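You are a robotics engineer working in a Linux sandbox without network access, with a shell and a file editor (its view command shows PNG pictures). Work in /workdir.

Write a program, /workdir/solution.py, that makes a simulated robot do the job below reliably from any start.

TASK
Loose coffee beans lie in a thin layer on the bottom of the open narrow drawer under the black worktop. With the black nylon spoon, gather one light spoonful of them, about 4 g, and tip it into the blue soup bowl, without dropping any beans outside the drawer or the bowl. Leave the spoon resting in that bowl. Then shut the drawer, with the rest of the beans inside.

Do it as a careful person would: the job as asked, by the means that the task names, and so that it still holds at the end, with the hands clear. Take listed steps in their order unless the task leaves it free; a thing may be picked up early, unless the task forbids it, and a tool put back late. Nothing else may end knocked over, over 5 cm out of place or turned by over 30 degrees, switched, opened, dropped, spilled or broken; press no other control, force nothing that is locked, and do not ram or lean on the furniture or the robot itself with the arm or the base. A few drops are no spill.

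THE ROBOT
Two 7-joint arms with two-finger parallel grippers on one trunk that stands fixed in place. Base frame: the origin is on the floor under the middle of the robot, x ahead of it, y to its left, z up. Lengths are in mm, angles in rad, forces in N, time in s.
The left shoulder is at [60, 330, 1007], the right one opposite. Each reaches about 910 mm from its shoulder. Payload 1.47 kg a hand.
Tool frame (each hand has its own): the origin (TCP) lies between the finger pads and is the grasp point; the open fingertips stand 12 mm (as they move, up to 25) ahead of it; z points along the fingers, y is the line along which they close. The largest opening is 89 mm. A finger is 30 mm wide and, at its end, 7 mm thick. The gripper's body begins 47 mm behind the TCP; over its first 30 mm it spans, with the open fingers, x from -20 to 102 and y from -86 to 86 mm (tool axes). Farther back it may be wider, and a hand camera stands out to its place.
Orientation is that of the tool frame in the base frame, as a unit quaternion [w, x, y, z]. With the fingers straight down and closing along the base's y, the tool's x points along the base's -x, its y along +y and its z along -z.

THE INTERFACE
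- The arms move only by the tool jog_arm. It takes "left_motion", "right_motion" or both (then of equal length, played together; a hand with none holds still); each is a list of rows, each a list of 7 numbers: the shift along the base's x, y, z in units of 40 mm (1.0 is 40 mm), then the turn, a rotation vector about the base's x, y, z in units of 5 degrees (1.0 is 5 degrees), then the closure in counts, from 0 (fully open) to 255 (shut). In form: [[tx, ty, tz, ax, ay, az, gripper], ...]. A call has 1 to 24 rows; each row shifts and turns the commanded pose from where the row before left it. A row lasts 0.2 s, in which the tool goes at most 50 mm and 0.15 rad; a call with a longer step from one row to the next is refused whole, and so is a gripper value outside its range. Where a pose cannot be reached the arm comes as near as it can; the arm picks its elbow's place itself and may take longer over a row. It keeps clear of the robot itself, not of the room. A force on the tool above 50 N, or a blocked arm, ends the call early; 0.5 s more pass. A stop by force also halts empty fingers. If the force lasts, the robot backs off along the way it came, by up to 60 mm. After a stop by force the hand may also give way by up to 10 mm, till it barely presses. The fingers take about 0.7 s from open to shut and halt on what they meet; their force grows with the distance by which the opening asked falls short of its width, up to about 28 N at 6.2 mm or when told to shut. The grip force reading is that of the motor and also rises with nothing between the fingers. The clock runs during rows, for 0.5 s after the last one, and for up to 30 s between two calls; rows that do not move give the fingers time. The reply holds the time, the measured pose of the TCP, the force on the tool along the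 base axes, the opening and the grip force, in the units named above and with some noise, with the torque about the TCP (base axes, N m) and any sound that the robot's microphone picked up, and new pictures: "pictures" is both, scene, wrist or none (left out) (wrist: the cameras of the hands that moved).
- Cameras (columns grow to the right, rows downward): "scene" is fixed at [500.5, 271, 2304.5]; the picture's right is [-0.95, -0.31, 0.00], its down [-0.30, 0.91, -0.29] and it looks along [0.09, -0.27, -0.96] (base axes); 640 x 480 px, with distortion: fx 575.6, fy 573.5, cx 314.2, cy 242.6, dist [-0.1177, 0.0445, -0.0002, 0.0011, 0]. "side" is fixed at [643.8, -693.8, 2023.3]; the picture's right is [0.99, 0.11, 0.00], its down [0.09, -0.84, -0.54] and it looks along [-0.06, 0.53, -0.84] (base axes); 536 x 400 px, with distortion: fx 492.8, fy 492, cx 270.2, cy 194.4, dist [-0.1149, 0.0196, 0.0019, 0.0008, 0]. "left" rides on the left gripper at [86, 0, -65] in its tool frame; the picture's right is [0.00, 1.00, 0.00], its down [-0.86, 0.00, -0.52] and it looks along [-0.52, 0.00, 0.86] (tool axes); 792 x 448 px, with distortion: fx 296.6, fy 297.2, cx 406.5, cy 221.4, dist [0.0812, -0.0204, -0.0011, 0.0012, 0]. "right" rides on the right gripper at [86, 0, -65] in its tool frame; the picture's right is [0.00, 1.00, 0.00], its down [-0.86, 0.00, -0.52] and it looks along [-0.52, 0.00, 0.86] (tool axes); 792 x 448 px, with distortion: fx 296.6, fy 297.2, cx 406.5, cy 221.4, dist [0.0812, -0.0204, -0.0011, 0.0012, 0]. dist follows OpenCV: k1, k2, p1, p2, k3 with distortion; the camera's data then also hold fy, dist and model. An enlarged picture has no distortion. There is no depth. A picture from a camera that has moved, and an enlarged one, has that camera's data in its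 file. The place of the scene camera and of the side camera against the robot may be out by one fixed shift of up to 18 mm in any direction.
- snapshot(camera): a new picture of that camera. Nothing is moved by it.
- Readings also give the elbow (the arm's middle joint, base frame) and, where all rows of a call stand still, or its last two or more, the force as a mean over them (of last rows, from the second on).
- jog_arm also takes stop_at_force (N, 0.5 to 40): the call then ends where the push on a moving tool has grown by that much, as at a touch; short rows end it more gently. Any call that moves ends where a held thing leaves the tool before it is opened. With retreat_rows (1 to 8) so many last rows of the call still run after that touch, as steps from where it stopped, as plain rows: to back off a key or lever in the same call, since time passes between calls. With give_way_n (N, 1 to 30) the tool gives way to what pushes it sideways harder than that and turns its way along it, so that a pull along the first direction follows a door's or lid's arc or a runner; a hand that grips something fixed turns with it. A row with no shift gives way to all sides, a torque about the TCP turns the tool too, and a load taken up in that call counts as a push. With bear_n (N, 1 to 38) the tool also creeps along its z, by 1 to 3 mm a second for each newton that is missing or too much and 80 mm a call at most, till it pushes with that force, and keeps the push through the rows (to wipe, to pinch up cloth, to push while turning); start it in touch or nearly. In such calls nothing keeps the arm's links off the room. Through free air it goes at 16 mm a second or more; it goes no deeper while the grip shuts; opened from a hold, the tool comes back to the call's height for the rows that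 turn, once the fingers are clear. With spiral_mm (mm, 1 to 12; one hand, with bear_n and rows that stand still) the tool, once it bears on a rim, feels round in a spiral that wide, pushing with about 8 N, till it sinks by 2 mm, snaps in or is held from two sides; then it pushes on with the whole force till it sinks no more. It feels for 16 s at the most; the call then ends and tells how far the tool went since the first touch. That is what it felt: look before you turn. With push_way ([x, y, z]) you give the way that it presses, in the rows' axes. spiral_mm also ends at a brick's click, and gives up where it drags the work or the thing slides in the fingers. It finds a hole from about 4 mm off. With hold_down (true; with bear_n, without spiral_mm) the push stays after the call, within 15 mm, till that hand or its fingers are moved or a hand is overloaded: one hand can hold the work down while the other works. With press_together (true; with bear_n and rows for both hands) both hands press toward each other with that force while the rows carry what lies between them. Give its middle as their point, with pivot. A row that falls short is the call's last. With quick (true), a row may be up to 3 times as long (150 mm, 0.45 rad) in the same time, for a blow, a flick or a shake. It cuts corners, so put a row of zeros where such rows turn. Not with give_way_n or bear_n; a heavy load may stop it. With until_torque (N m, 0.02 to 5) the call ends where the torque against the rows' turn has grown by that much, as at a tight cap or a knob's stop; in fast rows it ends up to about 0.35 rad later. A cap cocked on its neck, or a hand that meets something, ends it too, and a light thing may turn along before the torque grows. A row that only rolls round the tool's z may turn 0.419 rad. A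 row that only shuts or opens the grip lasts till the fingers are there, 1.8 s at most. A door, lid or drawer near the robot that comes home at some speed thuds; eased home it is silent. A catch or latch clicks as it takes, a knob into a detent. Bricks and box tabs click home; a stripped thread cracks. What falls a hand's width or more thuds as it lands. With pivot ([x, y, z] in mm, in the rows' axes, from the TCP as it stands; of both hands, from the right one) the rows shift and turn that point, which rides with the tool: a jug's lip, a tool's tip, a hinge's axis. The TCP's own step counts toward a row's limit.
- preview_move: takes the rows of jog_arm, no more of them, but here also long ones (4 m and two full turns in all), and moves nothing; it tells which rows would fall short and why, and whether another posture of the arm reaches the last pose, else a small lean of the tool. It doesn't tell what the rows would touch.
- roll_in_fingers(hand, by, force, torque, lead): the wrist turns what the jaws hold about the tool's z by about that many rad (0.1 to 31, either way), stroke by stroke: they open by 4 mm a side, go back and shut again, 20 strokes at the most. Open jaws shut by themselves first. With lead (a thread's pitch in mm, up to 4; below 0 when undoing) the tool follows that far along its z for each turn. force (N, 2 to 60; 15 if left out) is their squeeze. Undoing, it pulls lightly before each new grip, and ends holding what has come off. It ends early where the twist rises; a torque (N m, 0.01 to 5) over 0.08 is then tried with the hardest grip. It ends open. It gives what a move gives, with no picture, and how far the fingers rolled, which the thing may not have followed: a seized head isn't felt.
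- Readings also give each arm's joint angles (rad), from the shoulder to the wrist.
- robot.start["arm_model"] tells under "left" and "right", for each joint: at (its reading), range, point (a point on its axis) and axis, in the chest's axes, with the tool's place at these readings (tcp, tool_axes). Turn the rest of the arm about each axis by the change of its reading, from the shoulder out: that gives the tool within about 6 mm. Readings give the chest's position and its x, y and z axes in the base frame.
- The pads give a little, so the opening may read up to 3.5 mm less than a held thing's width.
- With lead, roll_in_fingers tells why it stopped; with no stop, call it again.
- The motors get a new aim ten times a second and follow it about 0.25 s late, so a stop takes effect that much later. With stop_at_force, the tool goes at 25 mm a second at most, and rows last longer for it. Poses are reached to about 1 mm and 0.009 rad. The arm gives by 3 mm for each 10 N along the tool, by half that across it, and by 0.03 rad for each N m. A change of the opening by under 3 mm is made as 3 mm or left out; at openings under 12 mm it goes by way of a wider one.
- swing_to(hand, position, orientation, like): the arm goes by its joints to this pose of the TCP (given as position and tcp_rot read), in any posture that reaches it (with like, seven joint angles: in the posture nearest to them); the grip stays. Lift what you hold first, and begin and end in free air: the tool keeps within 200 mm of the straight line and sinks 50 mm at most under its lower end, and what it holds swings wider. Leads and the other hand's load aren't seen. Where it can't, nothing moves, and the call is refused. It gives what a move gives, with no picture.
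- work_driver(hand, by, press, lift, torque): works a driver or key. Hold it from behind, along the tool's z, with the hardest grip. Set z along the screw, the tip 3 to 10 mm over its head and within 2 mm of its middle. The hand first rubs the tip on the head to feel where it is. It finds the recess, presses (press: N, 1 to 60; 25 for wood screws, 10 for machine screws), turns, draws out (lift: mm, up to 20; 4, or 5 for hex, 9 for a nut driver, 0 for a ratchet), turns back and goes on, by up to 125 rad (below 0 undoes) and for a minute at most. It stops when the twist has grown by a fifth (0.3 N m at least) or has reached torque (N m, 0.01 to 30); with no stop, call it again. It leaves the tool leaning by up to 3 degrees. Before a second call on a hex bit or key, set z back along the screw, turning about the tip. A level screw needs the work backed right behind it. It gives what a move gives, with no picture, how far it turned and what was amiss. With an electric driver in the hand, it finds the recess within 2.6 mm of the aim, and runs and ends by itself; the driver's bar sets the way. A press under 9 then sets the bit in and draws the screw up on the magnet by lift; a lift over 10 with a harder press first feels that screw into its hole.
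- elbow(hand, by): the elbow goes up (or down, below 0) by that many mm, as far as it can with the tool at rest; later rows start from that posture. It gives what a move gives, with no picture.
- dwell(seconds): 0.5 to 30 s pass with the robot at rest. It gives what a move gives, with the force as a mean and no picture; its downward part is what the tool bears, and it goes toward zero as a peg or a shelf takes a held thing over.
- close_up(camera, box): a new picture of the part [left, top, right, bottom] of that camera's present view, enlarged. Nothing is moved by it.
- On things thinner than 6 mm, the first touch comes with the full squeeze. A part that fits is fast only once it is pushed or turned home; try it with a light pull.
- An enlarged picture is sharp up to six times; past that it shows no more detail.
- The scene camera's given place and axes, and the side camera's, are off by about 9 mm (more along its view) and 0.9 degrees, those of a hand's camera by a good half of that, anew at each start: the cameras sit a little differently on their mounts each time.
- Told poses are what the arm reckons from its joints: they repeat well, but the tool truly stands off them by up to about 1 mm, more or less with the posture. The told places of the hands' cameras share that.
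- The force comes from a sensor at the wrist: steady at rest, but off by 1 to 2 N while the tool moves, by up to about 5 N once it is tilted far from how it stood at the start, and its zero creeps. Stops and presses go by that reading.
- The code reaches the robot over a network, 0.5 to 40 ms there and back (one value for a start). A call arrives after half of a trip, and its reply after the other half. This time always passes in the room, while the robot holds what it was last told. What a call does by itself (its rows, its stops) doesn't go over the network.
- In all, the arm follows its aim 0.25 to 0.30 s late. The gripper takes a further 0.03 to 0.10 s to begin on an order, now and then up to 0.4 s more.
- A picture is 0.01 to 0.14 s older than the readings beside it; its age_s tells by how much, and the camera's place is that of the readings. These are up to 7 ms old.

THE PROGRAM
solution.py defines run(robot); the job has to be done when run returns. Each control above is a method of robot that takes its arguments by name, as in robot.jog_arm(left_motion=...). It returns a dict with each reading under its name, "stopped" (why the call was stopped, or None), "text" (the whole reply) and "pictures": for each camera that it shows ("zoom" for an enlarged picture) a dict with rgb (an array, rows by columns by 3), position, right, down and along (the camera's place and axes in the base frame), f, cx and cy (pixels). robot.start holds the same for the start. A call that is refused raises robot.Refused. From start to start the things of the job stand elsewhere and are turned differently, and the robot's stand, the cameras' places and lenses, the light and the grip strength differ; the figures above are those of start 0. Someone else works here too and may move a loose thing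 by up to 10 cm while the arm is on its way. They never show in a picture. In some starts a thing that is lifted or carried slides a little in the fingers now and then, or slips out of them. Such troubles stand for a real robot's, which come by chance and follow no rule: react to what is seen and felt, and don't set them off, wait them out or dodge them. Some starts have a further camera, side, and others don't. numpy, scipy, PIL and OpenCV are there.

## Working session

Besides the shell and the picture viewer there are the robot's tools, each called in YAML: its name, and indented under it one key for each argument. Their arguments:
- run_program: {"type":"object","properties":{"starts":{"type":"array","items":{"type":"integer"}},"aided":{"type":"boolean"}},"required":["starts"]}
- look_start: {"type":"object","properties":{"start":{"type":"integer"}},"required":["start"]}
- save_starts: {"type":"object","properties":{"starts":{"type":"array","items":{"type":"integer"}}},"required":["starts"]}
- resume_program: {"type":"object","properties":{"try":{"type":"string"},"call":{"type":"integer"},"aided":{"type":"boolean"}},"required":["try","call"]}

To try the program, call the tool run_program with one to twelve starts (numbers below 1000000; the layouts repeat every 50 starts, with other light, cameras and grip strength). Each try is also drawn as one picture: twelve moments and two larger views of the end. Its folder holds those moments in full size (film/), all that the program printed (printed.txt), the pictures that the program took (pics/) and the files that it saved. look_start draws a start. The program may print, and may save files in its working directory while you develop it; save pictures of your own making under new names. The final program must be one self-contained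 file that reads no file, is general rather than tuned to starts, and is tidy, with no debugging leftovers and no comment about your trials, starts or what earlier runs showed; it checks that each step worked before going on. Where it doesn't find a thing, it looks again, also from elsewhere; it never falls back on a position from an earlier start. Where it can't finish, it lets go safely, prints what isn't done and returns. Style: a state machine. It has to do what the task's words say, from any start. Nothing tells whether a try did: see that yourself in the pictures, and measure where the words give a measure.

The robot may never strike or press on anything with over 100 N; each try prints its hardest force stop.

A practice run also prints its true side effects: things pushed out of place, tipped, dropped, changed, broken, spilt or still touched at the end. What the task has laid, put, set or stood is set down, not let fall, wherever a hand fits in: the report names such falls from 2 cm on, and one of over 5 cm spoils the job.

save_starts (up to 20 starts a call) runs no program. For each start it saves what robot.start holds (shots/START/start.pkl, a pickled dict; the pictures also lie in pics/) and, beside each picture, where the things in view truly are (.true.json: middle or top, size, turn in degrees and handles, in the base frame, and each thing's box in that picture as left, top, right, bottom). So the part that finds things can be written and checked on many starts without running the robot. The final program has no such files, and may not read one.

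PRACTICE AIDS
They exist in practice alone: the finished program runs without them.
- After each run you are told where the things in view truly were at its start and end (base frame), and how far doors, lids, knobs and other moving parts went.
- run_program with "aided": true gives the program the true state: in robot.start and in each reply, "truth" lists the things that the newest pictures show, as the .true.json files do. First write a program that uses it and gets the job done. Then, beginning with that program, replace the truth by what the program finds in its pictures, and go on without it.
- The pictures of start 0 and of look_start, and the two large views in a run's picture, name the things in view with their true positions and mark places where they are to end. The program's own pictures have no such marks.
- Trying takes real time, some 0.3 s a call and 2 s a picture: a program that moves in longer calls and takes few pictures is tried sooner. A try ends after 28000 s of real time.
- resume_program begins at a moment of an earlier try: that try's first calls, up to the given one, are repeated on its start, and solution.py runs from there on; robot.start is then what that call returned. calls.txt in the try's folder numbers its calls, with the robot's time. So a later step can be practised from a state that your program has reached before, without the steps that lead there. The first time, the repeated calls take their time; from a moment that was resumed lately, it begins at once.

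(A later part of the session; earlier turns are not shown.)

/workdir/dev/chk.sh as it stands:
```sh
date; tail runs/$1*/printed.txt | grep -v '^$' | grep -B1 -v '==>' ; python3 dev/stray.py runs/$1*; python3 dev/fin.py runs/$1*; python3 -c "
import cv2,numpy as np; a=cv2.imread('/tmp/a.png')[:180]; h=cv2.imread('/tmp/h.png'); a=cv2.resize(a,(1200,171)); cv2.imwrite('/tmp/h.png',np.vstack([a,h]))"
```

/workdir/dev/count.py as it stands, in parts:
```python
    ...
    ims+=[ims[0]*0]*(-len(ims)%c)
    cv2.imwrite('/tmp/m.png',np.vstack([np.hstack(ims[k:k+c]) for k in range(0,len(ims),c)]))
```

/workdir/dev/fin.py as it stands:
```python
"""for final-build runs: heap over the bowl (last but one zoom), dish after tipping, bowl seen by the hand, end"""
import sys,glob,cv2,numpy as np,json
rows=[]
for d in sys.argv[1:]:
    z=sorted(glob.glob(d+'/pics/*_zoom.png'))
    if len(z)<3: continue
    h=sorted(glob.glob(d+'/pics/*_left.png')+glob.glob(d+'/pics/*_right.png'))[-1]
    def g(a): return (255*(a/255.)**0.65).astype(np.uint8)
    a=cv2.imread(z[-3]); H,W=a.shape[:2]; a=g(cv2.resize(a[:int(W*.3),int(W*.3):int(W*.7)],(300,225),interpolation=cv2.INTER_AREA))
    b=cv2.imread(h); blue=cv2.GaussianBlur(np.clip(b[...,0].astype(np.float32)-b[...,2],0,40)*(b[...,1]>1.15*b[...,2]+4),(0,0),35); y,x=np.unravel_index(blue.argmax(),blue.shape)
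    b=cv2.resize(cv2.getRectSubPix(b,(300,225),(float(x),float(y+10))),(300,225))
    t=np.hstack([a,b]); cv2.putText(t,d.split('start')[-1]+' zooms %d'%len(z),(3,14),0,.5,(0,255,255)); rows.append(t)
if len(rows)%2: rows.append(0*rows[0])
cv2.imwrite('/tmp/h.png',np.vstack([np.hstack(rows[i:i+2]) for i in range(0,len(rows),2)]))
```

```bash
cd /workdir && python3 - <<'E'
import glob,cv2,numpy as np
z=sorted(glob.glob('runs/101_start412345/pics/*_zoom.png'))
ims=[]
for f in z:
    a=cv2.imread(f); H,W=a.shape[:2]; a=cv2.resize(a[:int(W*.3),int(W*.3):int(W*.7)],(280,210),interpolation=cv2.INTER_AREA); a=(255*(a/255.)**0.65).astype(np.uint8)
    cv2.putText(a,f.split('/')[-1],(3,14),0,.5,(0,255,255)); ims.append(a)
while len(ims)%5: ims.append(0*ims[0])
cv2.imwrite('/tmp/m.png',np.vstack([np.hstack(ims[i:i+5]) for i in range(0,len(ims),5)]))
E
awk '/close_up/{print $1, $2, $1-p; p=$1}' runs/101_start412345/calls.txt | tr '\n' ';'; echo; for d in runs/08[5-9]* runs/090* runs/09[56]* runs/101*; do ls $d/pics/*_zoom.png 2>/dev/null| wc -l; done | sort -n | uniq -c | tr '\n' ';'
```

```text
48 79.0 48;54 93.4 6;61 110.8 7;66 122.6 5;71 134.7 5;78 152.7 7;85 170.1 7;90 182.1 5;95 194.7 5;102 211.9 7;107 223.9 5;112 236.4 5;119 254.3 7;126 272.1 7;133 289.4 7;138 301.4 5;143 311.9 5;149 322.7 6;153 330.5 4;
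      1 2;     30 6;     21 7;      7 8;      8 9;      6 10;      5 11;      1 12;      1 19;
```

View /tmp/m.png

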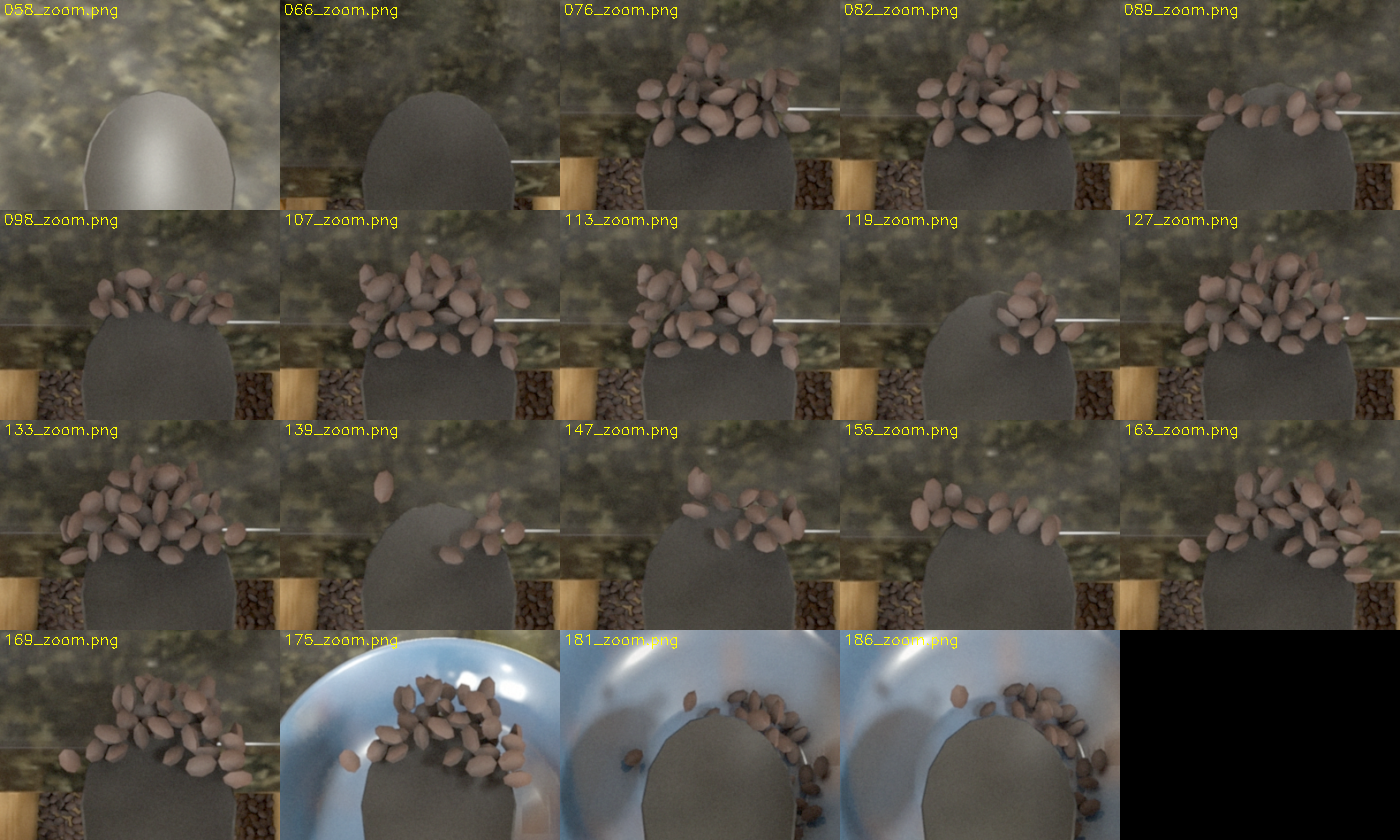

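```bash
cd /workdir && cmp solution.py dev/final_v9.py && python3 - <<'E'
import random,glob
used={int(d.split('start')[-1]) for d in glob.glob('runs/*_start*')}
random.seed(909)
lay=list(range(50)); random.shuffle(lay)
s=[random.randrange(2000,19999)*50+l for l in lay]
assert not used&set(s)
for i in range(0,48,12): print(s[i:i+12])
E
grep -n -i "trial\|start [0-9]\|debug\|imwrite\|open(\|truth\|earlier" solution.py; python3 -m pyflakes solution.py 2>&1 | head; awk 'length>120' solution.py | wc -l; sed -n 1,20p solution.py
```

```text
[319245, 116712, 102059, 660655, 428617, 512922, 765748, 744134, 130237, 537757, 579071, 746823]
[117888, 557086, 535710, 544453, 510456, 928058, 797535, 138528, 900611, 898519, 639546, 118843]
[414102, 353451, 256470, 199666, 286430, 956847, 766633, 731064, 637590, 471504, 625327, 890979]
[435394, 607431, 153932, 847276, 463174, 313368, 348989, 552600, 205865, 868449, 667141, 280475]
437:        trials = [best.pose @ a @ b @ c for a, b, c in itertools.product(*options)]
438:        places = np.array([trial.p for trial in trials])[:, None]
439:        spins = np.array([trial.r.T for trial in trials])
440:        agreement, seen = np.zeros((2, 2, len(trials)))
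449:        best = Fit(trials[choice], whole[choice], visible[choice])
python3.13: No module named pyflakes
0
"""Spoon about 4 g of coffee beans from the open drawer into the blue bowl, leave the
spoon in the bowl and shut the drawer.

One hand works at a time, and its camera does the measuring. The hand that reaches into
the drawer holds the spoon; the other helps only with what that one cannot reach.
Lengths are in mm and angles in degrees, except for joint angles.
"""
import contextlib
import itertools
from collections import Counter
from typing import NamedTuple

import cv2
import numpy as np
from scipy.optimize import least_squares
from scipy.spatial.transform import Rotation

WANTED_GRAMS = 4.0
WANTED_AREA = 1720.0        # square mm within the outline of a heap of this weight, as the hand's camera sees it
HEAP_COVER = 0.76           # beans that cover less of their outline than this lie too thinly to count in full
```

run_program:
  starts: [319245,116712,102059,660655,428617,512922,765748,744134,130237,537757,579071,746823]

```text
start 319245: the program ran to its end; ended at 190 s after 99 calls; force stops 0; side effects: none; picture: runs/102_start319245/film.png
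truly, at the start (base frame, mm): nylon spoon middle [399.0, 680.0, 919.0], turned 34.0 degrees; narrow cabinet drawer middle [420.0, 154.0, 767.0], slid to 420.0 (shut 0.0, open 430.0); soup bowl middle [559.0, 508.0, 943.0], turned 23.0 degrees
truly, at the end (base frame, mm): nylon spoon middle [510.0, 491.0, 965.0], turned -74.0 degrees; narrow cabinet drawer middle [722.0, 447.0, 767.0], slid to -0.0 (shut 0.0, open 430.0); soup bowl middle [559.0, 508.0, 943.0], turned 23.0 degrees; dishwasher start button middle [399.0, 427.0, 805.0], slid to -0.0 (shut 0.0, open 2.0); dishwasher dry button middle [375.0, 451.0, 805.0], slid to -0.0 (shut 0.0, open 2.0); dishwasher cycle button middle [354.0, 473.0, 812.0], slid to -0.0 (shut 0.0, open 2.0); front left burner knob middle [768.0, 18.0, 842.0], turned to 0.0 degrees (shut 0.0, open 200.0); sign slider middle [253.0, 569.0, 599.0], slid to -0.0 (shut 0.0, open 88.0)
truly, parts that move: narrow cabinet drawer slides from 0 (shut) to 430 (open) mm: 420 at the start, -0 to 420 on the way, -0 at the end; dishwasher start button slides from 0 (shut) to 2 (open) mm: -0 at the start, -0 to -0 on the way, -0 at the end; dishwasher cycle button slides from 0 (shut) to 2 (open) mm: -0 at the start, -0 to -0 on the way, -0 at the end; dishwasher dry button slides from 0 (shut) to 2 (open) mm: -0 at the start, -0 to -0 on the way, -0 at the end; front left burner knob turns from 0 (shut) to 200 (open) degrees: 0 at the start, 0 to 0 on the way, 0 at the end; foil box lid turns from 0 (shut) to 130 (open) degrees: 58 at the start, 58 to 58 on the way, 58 at the end; sign slider slides from 0 (shut) to 88 (open) mm: -0 at the start, -0 to -0 on the way, -0 at the end; back left burner knob turns from 0 (shut) to 200 (open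) degrees: 0 at the start, 0 to 0 on the way, 0 at the end

start 116712: the program ran to its end; ended at 274 s after 127 calls; force stops 0; side effects: none; picture: runs/102_start116712/film.png
truly, at the start (base frame, mm): nylon spoon middle [866.0, 254.0, 919.0], turned 165.0 degrees; narrow cabinet drawer middle [379.0, -186.0, 767.0], slid to 420.0 (shut 0.0, open 430.0); soup bowl middle [784.0, -56.0, 943.0], turned -88.0 degrees
truly, at the end (base frame, mm): nylon spoon middle [741.0, -33.0, 963.0], turned -117.0 degrees; narrow cabinet drawer middle [799.0, -179.0, 767.0], slid to -0.0 (shut 0.0, open 430.0); soup bowl middle [784.0, -56.0, 943.0], turned -88.0 degrees; front left burner knob middle [540.0, -523.0, 842.0], turned to 0.0 degrees (shut 0.0, open 200.0); sign slider middle [540.0, 231.0, 599.0], slid to -0.0 (shut 0.0, open 88.0)
truly, parts that move: narrow cabinet drawer slides from 0 (shut) to 430 (open) mm: 420 at the start, -0 to 420 on the way, -0 at the end; dishwasher cycle button slides from 0 (shut) to 2 (open) mm: -0 at the start, -0 to -0 on the way, -0 at the end; dishwasher dry button slides from 0 (shut) to 2 (open) mm: -0 at the start, -0 to -0 on the way, -0 at the end; dishwasher start button slides from 0 (shut) to 2 (open) mm: -0 at the start, -0 to -0 on the way, -0 at the end; front left burner knob turns from 0 (shut) to 200 (open) degrees: 0 at the start, 0 to 0 on the way, 0 at the end; foil box lid turns from 0 (shut) to 130 (open) degrees: 58 at the start, 58 to 58 on the way, 58 at the end; sign slider slides from 0 (shut) to 88 (open) mm: -0 at the start, -0 to -0 on the way, -0 at the end; back left burner knob turns from 0 (shut) to 200 (open) degrees: 0 at the start, 0 to 0 on the way, 0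 at the end

start 102059: the program ran to its end; ended at 161 s after 81 calls; force stops 0; side effects: none; picture: runs/102_start102059/film.png
truly, at the start (base frame, mm): nylon spoon middle [722.0, 113.0, 919.0], turned -56.0 degrees; narrow cabinet drawer middle [402.0, -204.0, 767.0], slid to 420.0 (shut 0.0, open 430.0); soup bowl middle [700.0, -124.0, 943.0], turned -88.0 degrees
truly, at the end (base frame, mm): nylon spoon middle [658.0, -97.0, 964.0], turned -127.0 degrees; narrow cabinet drawer middle [820.0, -247.0, 767.0], slid to -0.0 (shut 0.0, open 430.0); soup bowl middle [699.0, -125.0, 943.0], turned -89.0 degrees; dishwasher start button middle [598.0, -12.0, 805.0], slid to -0.0 (shut 0.0, open 2.0); dishwasher dry button middle [601.0, 22.0, 805.0], slid to -0.0 (shut 0.0, open 2.0); dishwasher cycle button middle [604.0, 51.0, 812.0], slid to -0.0 (shut 0.0, open 2.0); front left burner knob middle [522.0, -557.0, 842.0], turned to 0.0 degrees (shut 0.0, open 200.0); sign slider middle [613.0, 191.0, 599.0], slid to -0.0 (shut 0.0, open 88.0)
truly, parts that move: narrow cabinet drawer slides from 0 (shut) to 430 (open) mm: 420 at the start, -0 to 420 on the way, -0 at the end; dishwasher cycle button slides from 0 (shut) to 2 (open) mm: -0 at the start, -0 to -0 on the way, -0 at the end; dishwasher start button slides from 0 (shut) to 2 (open) mm: -0 at the start, -0 to -0 on the way, -0 at the end; dishwasher dry button slides from 0 (shut) to 2 (open) mm: -0 at the start, -0 to -0 on the way, -0 at the end; front left burner knob turns from 0 (shut) to 200 (open) degrees: 0 at the start, 0 to 0 on the way, 0 at the end; sign slider slides from 0 (shut) to 88 (open) mm: -0 at the start, -0 to -0 on the way, -0 at the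 end; narrow cabinet door turns from 0 (shut) to 100 (open) degrees: 0 at the start, 0 to 0 on the way, 0 at the end

start 660655: the program ran to its end; ended at 188 s after 92 calls; force stops 0; side effects: none; picture: runs/102_start660655/film.png
truly, at the start (base frame, mm): nylon spoon middle [481.0, 574.0, 919.0], turned 5.0 degrees; narrow cabinet drawer middle [456.0, 137.0, 767.0], slid to 420.0 (shut 0.0, open 430.0); soup bowl middle [714.0, 290.0, 943.0], turned 40.0 degrees; dishwasher cycle button middle [393.0, 456.0, 812.0], slid to -0.0 (shut 0.0, open 2.0)
truly, at the end (base frame, mm): nylon spoon middle [667.0, 297.0, 964.0], turned -91.0 degrees; narrow cabinet drawer middle [760.0, 427.0, 767.0], slid to -0.0 (shut 0.0, open 430.0); soup bowl middle [714.0, 290.0, 943.0], turned 40.0 degrees; dishwasher start button middle [437.0, 410.0, 805.0], slid to -0.0 (shut 0.0, open 2.0); front left burner knob middle [802.0, -2.0, 842.0], turned to 0.0 degrees (shut 0.0, open 200.0); sign slider middle [292.0, 553.0, 599.0], slid to -0.0 (shut 0.0, open 88.0)
truly, parts that move: narrow cabinet drawer slides from 0 (shut) to 430 (open) mm: 420 at the start, -0 to 420 on the way, -0 at the end; dishwasher cycle button slides from 0 (shut) to 2 (open) mm: -0 at the start, -0 to -0 on the way, -0 at the end; dishwasher start button slides from 0 (shut) to 2 (open) mm: -0 at the start, -0 to -0 on the way, -0 at the end; dishwasher dry button slides from 0 (shut) to 2 (open) mm: -0 at the start, -0 to -0 on the way, -0 at the end; front left burner knob turns from 0 (shut) to 200 (open) degrees: 0 at the start, 0 to 0 on the way, 0 at the end; foil box lid turns from 0 (shut) to 130 (open) degrees: 58 at the start, 58 to 58 on the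 way, 58 at the end; sign slider slides from 0 (shut) to 88 (open) mm: -0 at the start, -0 to -0 on the way, -0 at the end; back left burner knob turns from 0 (shut) to 200 (open) degrees: 0 at the start, 0 to 0 on the way, 0 at the end

start 428617: the program ran to its end; ended at 193 s after 99 calls; force stops 0; side effects: none; picture: runs/102_start428617/film.png
truly, at the start (base frame, mm): nylon spoon middle [806.0, 102.0, 919.0], turned 92.0 degrees; narrow cabinet drawer middle [411.0, -150.0, 767.0], slid to 420.0 (shut 0.0, open 430.0); soup bowl middle [744.0, -164.0, 943.0], turned 112.0 degrees
truly, at the end (base frame, mm): nylon spoon middle [705.0, -134.0, 964.0], turned -126.0 degrees; narrow cabinet drawer middle [831.0, -157.0, 767.0], slid to -0.0 (shut 0.0, open 430.0); soup bowl middle [744.0, -164.0, 943.0], turned 112.0 degrees; dishwasher start button middle [589.0, 58.0, 805.0], slid to -0.0 (shut 0.0, open 2.0); dishwasher dry button middle [590.0, 92.0, 805.0], slid to -0.0 (shut 0.0, open 2.0); dishwasher cycle button middle [590.0, 122.0, 812.0], slid to -0.0 (shut 0.0, open 2.0); front left burner knob middle [561.0, -492.0, 842.0], turned to 0.0 degrees (shut 0.0, open 200.0); sign slider middle [586.0, 261.0, 599.0], slid to -0.0 (shut 0.0, open 88.0)
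truly, parts that move: narrow cabinet drawer slides from 0 (shut) to 430 (open) mm: 420 at the start, -0 to 420 on the way, -0 at the end; dishwasher cycle button slides from 0 (shut) to 2 (open) mm: -0 at the start, -0 to -0 on the way, -0 at the end; dishwasher dry button slides from 0 (shut) to 2 (open) mm: -0 at the start, -0 to -0 on the way, -0 at the end; dishwasher start button slides from 0 (shut) to 2 (open) mm: -0 at the start, -0 to -0 on the way, -0 at the end; front left burner knob turns from 0 (shut) to 200 (open) degrees: 0 at the start, 0 to 0 on the way, 0 at the end; foil box lid turns from 0 (shut) to 130 (open) degrees: 58 at the start, 58 to 58 on the way, 58 at the end; sign slider slides from 0 (shut) to 88 (open) mm: -0 at the start, -0 to -0 on the way, -0 at the end; back left burner knob turns from 0 (shut) to 200 (open) degrees: 0 at the start, 0 to 0 on the way, 0 at the end

start 512922: the program ran to its end; ended at 202 s after 96 calls; force stops 0; side effects: none; picture: runs/102_start512922/film.png
truly, at the start (base frame, mm): nylon spoon middle [769.0, 426.0, 919.0], turned -75.0 degrees; narrow cabinet drawer middle [418.0, -84.0, 767.0], slid to 420.0 (shut 0.0, open 430.0); soup bowl middle [756.0, 39.0, 943.0], turned 32.0 degrees
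truly, at the end (base frame, mm): nylon spoon middle [712.0, 58.0, 963.0], turned -114.0 degrees; narrow cabinet drawer middle [835.0, -33.0, 767.0], slid to -0.0 (shut 0.0, open 430.0); soup bowl middle [756.0, 39.0, 943.0], turned 32.0 degrees; front left burner knob middle [613.0, -402.0, 842.0], turned to 0.0 degrees (shut 0.0, open 200.0); sign slider middle [535.0, 348.0, 599.0], slid to -0.0 (shut 0.0, open 88.0)
truly, parts that move: narrow cabinet drawer slides from 0 (shut) to 430 (open) mm: 420 at the start, -0 to 420 on the way, -0 at the end; dishwasher start button slides from 0 (shut) to 2 (open) mm: -0 at the start, -0 to -0 on the way, -0 at the end; dishwasher dry button slides from 0 (shut) to 2 (open) mm: -0 at the start, -0 to -0 on the way, -0 at the end; dishwasher cycle button slides from 0 (shut) to 2 (open) mm: -0 at the start, -0 to -0 on the way, -0 at the end; front left burner knob turns from 0 (shut) to 200 (open) degrees: 0 at the start, 0 to 0 on the way, 0 at the end; foil box lid turns from 0 (shut) to 130 (open) degrees: 58 at the start, 58 to 58 on the way, 58 at the end; sign slider slides from 0 (shut) to 88 (open) mm: -0 at the start, -0 to -0 on the way, -0 at the end; back left burner knob turns from 0 (shut) to 200 (open) degrees: 0 at the start, 0 to 0 on the way, 0 at the end

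start 765748: the program ran to its end; ended at 212 s after 111 calls; force stops 0; side effects: none; picture: runs/102_start765748/film.png
truly, at the start (base frame, mm): nylon spoon middle [808.0, 131.0, 919.0], turned 128.0 degrees; narrow cabinet drawer middle [435.0, -27.0, 767.0], slid to 420.0 (shut 0.0, open 430.0); soup bowl middle [791.0, -91.0, 943.0], turned -7.0 degrees
truly, at the end (base frame, mm): nylon spoon middle [754.0, -72.0, 963.0], turned -119.0 degrees; narrow cabinet drawer middle [855.0, -36.0, 767.0], slid to -0.0 (shut 0.0, open 430.0); soup bowl middle [791.0, -91.0, 943.0], turned -7.0 degrees; dishwasher start button middle [614.0, 180.0, 805.0], slid to -0.0 (shut 0.0, open 2.0); dishwasher dry button middle [615.0, 214.0, 805.0], slid to -0.0 (shut 0.0, open 2.0); dishwasher cycle button middle [616.0, 244.0, 812.0], slid to -0.0 (shut 0.0, open 2.0); front left burner knob middle [582.0, -370.0, 842.0], turned to 0.0 degrees (shut 0.0, open 200.0); sign slider middle [613.0, 384.0, 599.0], slid to -0.0 (shut 0.0, open 88.0)
truly, parts that move: narrow cabinet drawer slides from 0 (shut) to 430 (open) mm: 420 at the start, -0 to 420 on the way, -0 at the end; dishwasher cycle button slides from 0 (shut) to 2 (open) mm: -0 at the start, -0 to -0 on the way, -0 at the end; dishwasher dry button slides from 0 (shut) to 2 (open) mm: -0 at the start, -0 to -0 on the way, -0 at the end; dishwasher start button slides from 0 (shut) to 2 (open) mm: -0 at the start, -0 to -0 on the way, -0 at the end; front left burner knob turns from 0 (shut) to 200 (open) degrees: 0 at the start, 0 to 0 on the way, 0 at the end; foil box lid turns from 0 (shut) to 130 (open) degrees: 58 at the start, 58 to 58 on the way, 58 at the end; sign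 slider slides from 0 (shut) to 88 (open) mm: -0 at the start, -0 to -0 on the way, -0 at the end; back left burner knob turns from 0 (shut) to 200 (open) degrees: 0 at the start, 0 to 0 on the way, 0 at the end

start 744134: the program ran to its end; ended at 248 s after 125 calls; force stops 0; side effects: none; picture: runs/102_start744134/film.png
truly, at the start (base frame, mm): nylon spoon middle [781.0, 290.0, 919.0], turned 149.0 degrees; narrow cabinet drawer middle [410.0, -173.0, 767.0], slid to 420.0 (shut 0.0, open 430.0); soup bowl middle [785.0, -126.0, 943.0], turned 46.0 degrees
truly, at the end (base frame, mm): nylon spoon middle [744.0, -101.0, 963.0], turned -127.0 degrees; narrow cabinet drawer middle [830.0, -199.0, 767.0], slid to -0.0 (shut 0.0, open 430.0); soup bowl middle [785.0, -126.0, 943.0], turned 46.0 degrees; front left burner knob middle [544.0, -521.0, 842.0], turned to 0.0 degrees (shut 0.0, open 200.0); sign slider middle [605.0, 230.0, 599.0], slid to -0.0 (shut 0.0, open 88.0)
truly, parts that move: narrow cabinet drawer slides from 0 (shut) to 430 (open) mm: 420 at the start, -0 to 420 on the way, -0 at the end; dishwasher cycle button slides from 0 (shut) to 2 (open) mm: -0 at the start, -0 to -0 on the way, -0 at the end; dishwasher dry button slides from 0 (shut) to 2 (open) mm: -0 at the start, -0 to -0 on the way, -0 at the end; dishwasher start button slides from 0 (shut) to 2 (open) mm: -0 at the start, -0 to -0 on the way, -0 at the end; front left burner knob turns from 0 (shut) to 200 (open) degrees: 0 at the start, 0 to 0 on the way, 0 at the end; foil box lid turns from 0 (shut) to 130 (open) degrees: 58 at the start, 58 to 58 on the way, 58 at the end; sign slider slides from 0 (shut) to 88 (open) mm: -0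 at the start, -0 to -0 on the way, -0 at the end; back left burner knob turns from 0 (shut) to 200 (open) degrees: 0 at the start, 0 to 0 on the way, 0 at the end

start 130237: the program ran to its end; ended at 275 s after 133 calls; force stops 0; side effects: none; picture: runs/102_start130237/film.png
truly, at the start (base frame, mm): nylon spoon middle [666.0, 81.0, 919.0], turned 110.0 degrees; narrow cabinet drawer middle [391.0, -98.0, 767.0], slid to 420.0 (shut 0.0, open 430.0); soup bowl middle [795.0, -80.0, 943.0], turned -154.0 degrees
truly, at the end (base frame, mm): nylon spoon middle [755.0, -56.0, 962.0], turned -119.0 degrees; narrow cabinet drawer middle [809.0, -61.0, 767.0], slid to -0.0 (shut 0.0, open 430.0); soup bowl middle [795.0, -80.0, 943.0], turned -154.0 degrees; front left burner knob middle [576.0, -422.0, 842.0], turned to 0.0 degrees (shut 0.0, open 200.0); sign slider middle [522.0, 330.0, 599.0], slid to -0.0 (shut 0.0, open 88.0)
truly, parts that move: narrow cabinet drawer slides from 0 (shut) to 430 (open) mm: 420 at the start, -0 to 420 on the way, -0 at the end; dishwasher cycle button slides from 0 (shut) to 2 (open) mm: -0 at the start, -0 to -0 on the way, -0 at the end; dishwasher dry button slides from 0 (shut) to 2 (open) mm: -0 at the start, -0 to -0 on the way, -0 at the end; dishwasher start button slides from 0 (shut) to 2 (open) mm: -0 at the start, -0 to -0 on the way, -0 at the end; front left burner knob turns from 0 (shut) to 200 (open) degrees: 0 at the start, 0 to 0 on the way, 0 at the end; foil box lid turns from 0 (shut) to 130 (open) degrees: 58 at the start, 58 to 58 on the way, 58 at the end; sign slider slides from 0 (shut) to 88 (open) mm: -0 at the start, -0 to -0 on the way, -0 at the end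; back left burner knob turns from 0 (shut) to 200 (open) degrees: 0 at the start, 0 to 0 on the way, 0 at the end

start 537757: the program ran to its end; ended at 202 s after 99 calls; force stops 0; side effects: none; picture: runs/102_start537757/film.png
truly, at the start (base frame, mm): nylon spoon middle [795.0, 319.0, 919.0], turned -177.0 degrees; narrow cabinet drawer middle [385.0, -178.0, 767.0], slid to 420.0 (shut 0.0, open 430.0); soup bowl middle [780.0, -180.0, 943.0], turned -30.0 degrees
truly, at the end (base frame, mm): nylon spoon middle [741.0, -154.0, 964.0], turned -127.0 degrees; narrow cabinet drawer middle [805.0, -182.0, 767.0], slid to -0.0 (shut 0.0, open 430.0); soup bowl middle [780.0, -180.0, 943.0], turned -30.0 degrees; front left burner knob middle [537.0, -519.0, 842.0], turned to 0.0 degrees (shut 0.0, open 200.0); sign slider middle [557.0, 234.0, 599.0], slid to -0.0 (shut 0.0, open 88.0)
truly, parts that move: narrow cabinet drawer slides from 0 (shut) to 430 (open) mm: 420 at the start, -0 to 420 on the way, -0 at the end; front left burner knob turns from 0 (shut) to 200 (open) degrees: 0 at the start, 0 to 0 on the way, 0 at the end; dishwasher cycle button slides from 0 (shut) to 2 (open) mm: -0 at the start, -0 to -0 on the way, -0 at the end; dishwasher dry button slides from 0 (shut) to 2 (open) mm: -0 at the start, -0 to -0 on the way, -0 at the end; dishwasher start button slides from 0 (shut) to 2 (open) mm: -0 at the start, -0 to -0 on the way, -0 at the end; foil box lid turns from 0 (shut) to 130 (open) degrees: 58 at the start, 58 to 58 on the way, 58 at the end; sign slider slides from 0 (shut) to 88 (open) mm: -0 at the start, -0 to -0 on the way, -0 at the end; back left burner knob turns from 0 (shut) to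 200 (open) degrees: 0 at the start, 0 to 0 on the way, 0 at the end

start 579071: the program ran to its end; ended at 341 s after 160 calls; force stops 0; side effects: none; picture: runs/102_start579071/film.png
truly, at the start (base frame, mm): nylon spoon middle [738.0, 243.0, 919.0], turned 38.0 degrees; narrow cabinet drawer middle [410.0, -240.0, 767.0], slid to 420.0 (shut 0.0, open 430.0); soup bowl middle [810.0, -73.0, 943.0], turned 177.0 degrees
truly, at the end (base frame, mm): nylon spoon middle [766.0, -49.0, 963.0], turned -118.0 degrees; narrow cabinet drawer middle [829.0, -210.0, 767.0], slid to -0.0 (shut 0.0, open 430.0); soup bowl middle [810.0, -73.0, 943.0], turned 177.0 degrees; front left burner knob middle [589.0, -567.0, 842.0], turned to 0.0 degrees (shut 0.0, open 200.0); sign slider middle [548.0, 185.0, 599.0], slid to -0.0 (shut 0.0, open 88.0)
truly, parts that move: narrow cabinet drawer slides from 0 (shut) to 430 (open) mm: 420 at the start, -0 to 420 on the way, -0 at the end; dishwasher cycle button slides from 0 (shut) to 2 (open) mm: -0 at the start, -0 to -0 on the way, -0 at the end; dishwasher dry button slides from 0 (shut) to 2 (open) mm: -0 at the start, -0 to -0 on the way, -0 at the end; dishwasher start button slides from 0 (shut) to 2 (open) mm: -0 at the start, -0 to -0 on the way, -0 at the end; front left burner knob turns from 0 (shut) to 200 (open) degrees: 0 at the start, 0 to 0 on the way, 0 at the end; foil box lid turns from 0 (shut) to 130 (open) degrees: 58 at the start, 58 to 58 on the way, 58 at the end; sign slider slides from 0 (shut) to 88 (open) mm: -0 at the start, -0 to -0 on the way, -0 at the end; back left burner knob turns from 0 (shut) to 200 (open) degrees: 0 at the start, 0 to 0 on the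 way, 0 at the end

start 746823: the program ran to its end; ended at 221 s after 108 calls; force stops 0; side effects: none; picture: runs/102_start746823/film.png
truly, at the start (base frame, mm): nylon spoon middle [739.0, 104.0, 919.0], turned -143.0 degrees; narrow cabinet drawer middle [448.0, -155.0, 767.0], slid to 420.0 (shut 0.0, open 430.0); soup bowl middle [769.0, -117.0, 943.0], turned -108.0 degrees
truly, at the end (base frame, mm): nylon spoon middle [731.0, -91.0, 964.0], turned -129.0 degrees; narrow cabinet drawer middle [866.0, -110.0, 767.0], slid to -0.0 (shut 0.0, open 430.0); soup bowl middle [769.0, -117.0, 943.0], turned -108.0 degrees; dishwasher start button middle [599.0, 73.0, 805.0], slid to -0.0 (shut 0.0, open 2.0); dishwasher cycle button middle [592.0, 137.0, 812.0], slid to -0.0 (shut 0.0, open 2.0); front left burner knob middle [639.0, -476.0, 842.0], turned to 0.0 degrees (shut 0.0, open 200.0); sign slider middle [571.0, 275.0, 599.0], slid to -0.0 (shut 0.0, open 88.0)
truly, parts that move: narrow cabinet drawer slides from 0 (shut) to 430 (open) mm: 420 at the start, -0 to 420 on the way, -0 at the end; dishwasher start button slides from 0 (shut) to 2 (open) mm: -0 at the start, -0 to -0 on the way, -0 at the end; dishwasher dry button slides from 0 (shut) to 2 (open) mm: -0 at the start, -0 to -0 on the way, -0 at the end; dishwasher cycle button slides from 0 (shut) to 2 (open) mm: -0 at the start, -0 to -0 on the way, -0 at the end; front left burner knob turns from 0 (shut) to 200 (open) degrees: 0 at the start, 0 to 0 on the way, 0 at the end; foil box lid turns from 0 (shut) to 130 (open) degrees: 58 at the start, 58 to 58 on the way, 58 at the end; sign slider slides from 0 (shut) to 88 (open) mm: -0 at the start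, -0 to -0 on the way, -0 at the end; back left burner knob turns from 0 (shut) to 200 (open) degrees: 0 at the start, 0 to 0 on the way, 0 at the end
```

```bash
cd /workdir && sh dev/chk.sh 102
```

```text
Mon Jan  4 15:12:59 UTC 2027
12 runs
```

View /tmp/h.png

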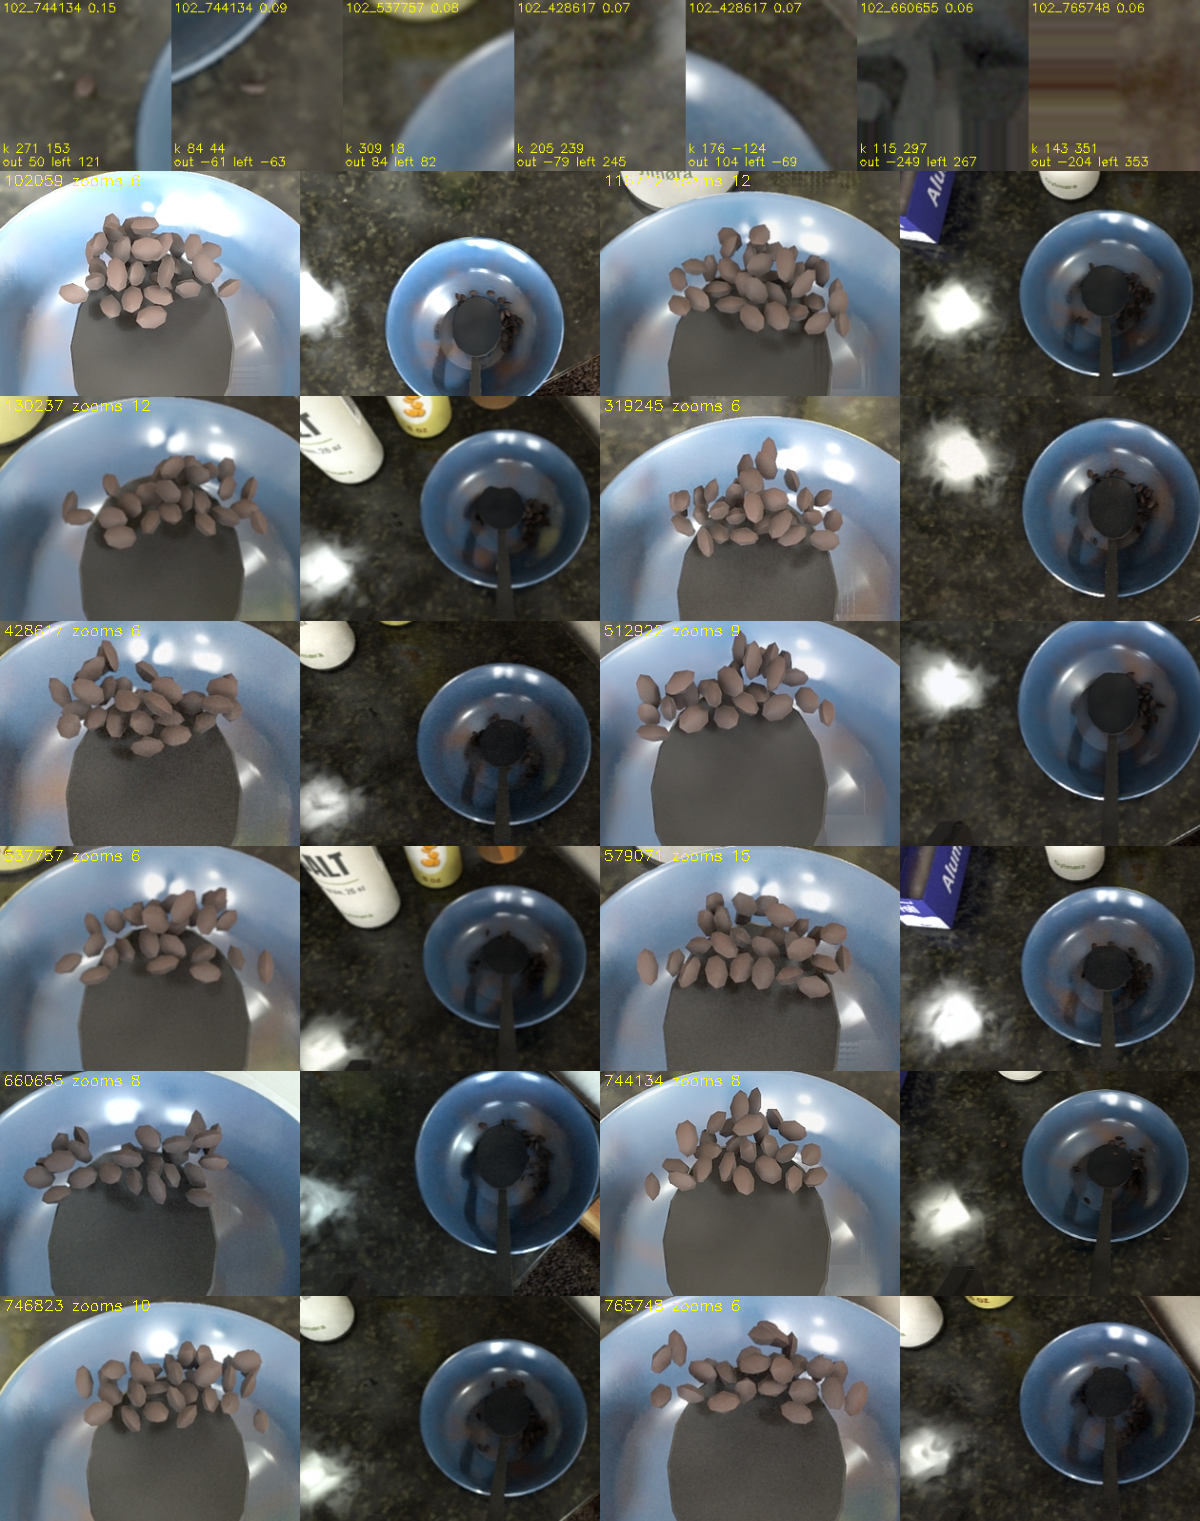

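```bash
cd /workdir && ls runs/102_start744134/pics | grep png | tail -12; sed -n '84,112p' runs/102_start744134/calls.txt | tr '\n' ';'; python3 - <<'E'
import glob,cv2,numpy as np
d='runs/102_start744134/pics/'
f=sorted(glob.glob(d+'*.png'))[-6:]
ims=[]
for n in f:
    a=cv2.imread(n); a=cv2.resize(a,(792,int(a.shape[0]*792/a.shape[1])))[:448]; a=(255*(a/255.)**0.6).astype(np.uint8)
    cv2.putText(a,n.split('/')[-1],(3,14),0,.5,(0,255,255)); ims.append(a)
cv2.imwrite('/tmp/m.png',np.vstack([np.hstack(ims[i:i+2]) for i in range(0,6,2)]))
E
```

```text
068_left.png
070_left.png
078_zoom.png
084_zoom.png
093_zoom.png
102_zoom.png
108_zoom.png
113_left.png
114_zoom.png
121_zoom.png
126_zoom.png
137_left.png
84 160.2 s jog_arm;85 162.6 s jog_arm;86 165.1 s jog_arm;87 168.7 s jog_arm;88 168.7 s close_up;89 171.1 s jog_arm;90 174.9 s jog_arm;91 178.6 s jog_arm;92 178.6 s snapshot;93 178.7 s close_up;94 179.2 s preview_move;95 182.1 s jog_arm;96 182.1 s preview_move;97 185.9 s jog_arm;98 189.4 s jog_arm;99 189.4 s close_up;100 189.9 s preview_move;101 193.7 s jog_arm;102 197.2 s jog_arm;103 197.2 s close_up;104 197.7 s preview_move;105 199.7 s jog_arm;106 201.6 s jog_arm;107 202.8 s jog_arm;108 204.3 s jog_arm;109 206.1 s jog_arm;110 207.4 s jog_arm;111 209.2 s swing_to;112 210.2 s dwell;Traceback (most recent call last):
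  File "<stdin>", line 8, in <module>
    return _nx.concatenate(arrs, 1, dtype=dtype, casting=casting)
           ~~~~~~~~~~~~~~~^^^^^^^^^^^^^^^^^^^^^^^^^^^^^^^^^^^^^^^
ValueError: all the input array dimensions except for the concatenation axis must match exactly, but along dimension 0, the array at index 0 has size 447 and the array at index 1 has size 448
```

View /tmp/m.png

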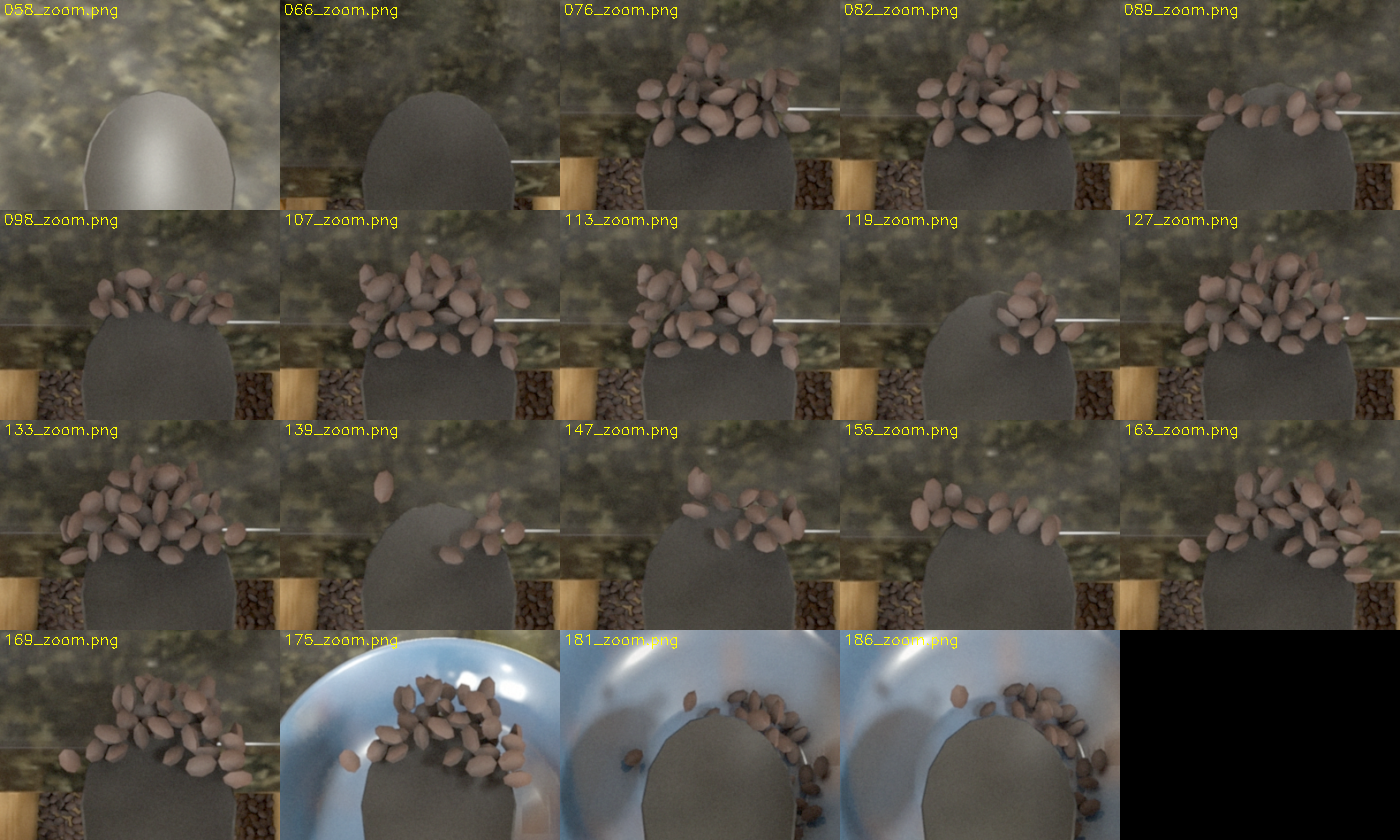

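```bash
cd /workdir && cat > dev/mm.py <<'E'
import sys,cv2,numpy as np
cols=int(sys.argv[1]); W=int(sys.argv[2]); ims=[]
for n in sys.argv[3:]:
    a=cv2.imread(n); a=cv2.resize(a,(W,int(a.shape[0]*W/a.shape[1])),interpolation=cv2.INTER_AREA); a=(255*(a/255.)**0.6).astype(np.uint8)
    cv2.putText(a,n.split('/')[-1],(3,14),0,.5,(0,255,255)); ims.append(a)
H=min(i.shape[0] for i in ims); ims=[i[:H] for i in ims]
while len(ims)%cols: ims.append(0*ims[0])
cv2.imwrite('/tmp/m.png',np.vstack([np.hstack(ims[i:i+cols]) for i in range(0,len(ims),cols)]))
E
d=runs/102_start744134/pics; python3 dev/mm.py 2 760 $d/113_left.png $d/137_left.png $d/121_zoom.png $d/126_zoom.png
```

```text
(no output)
```

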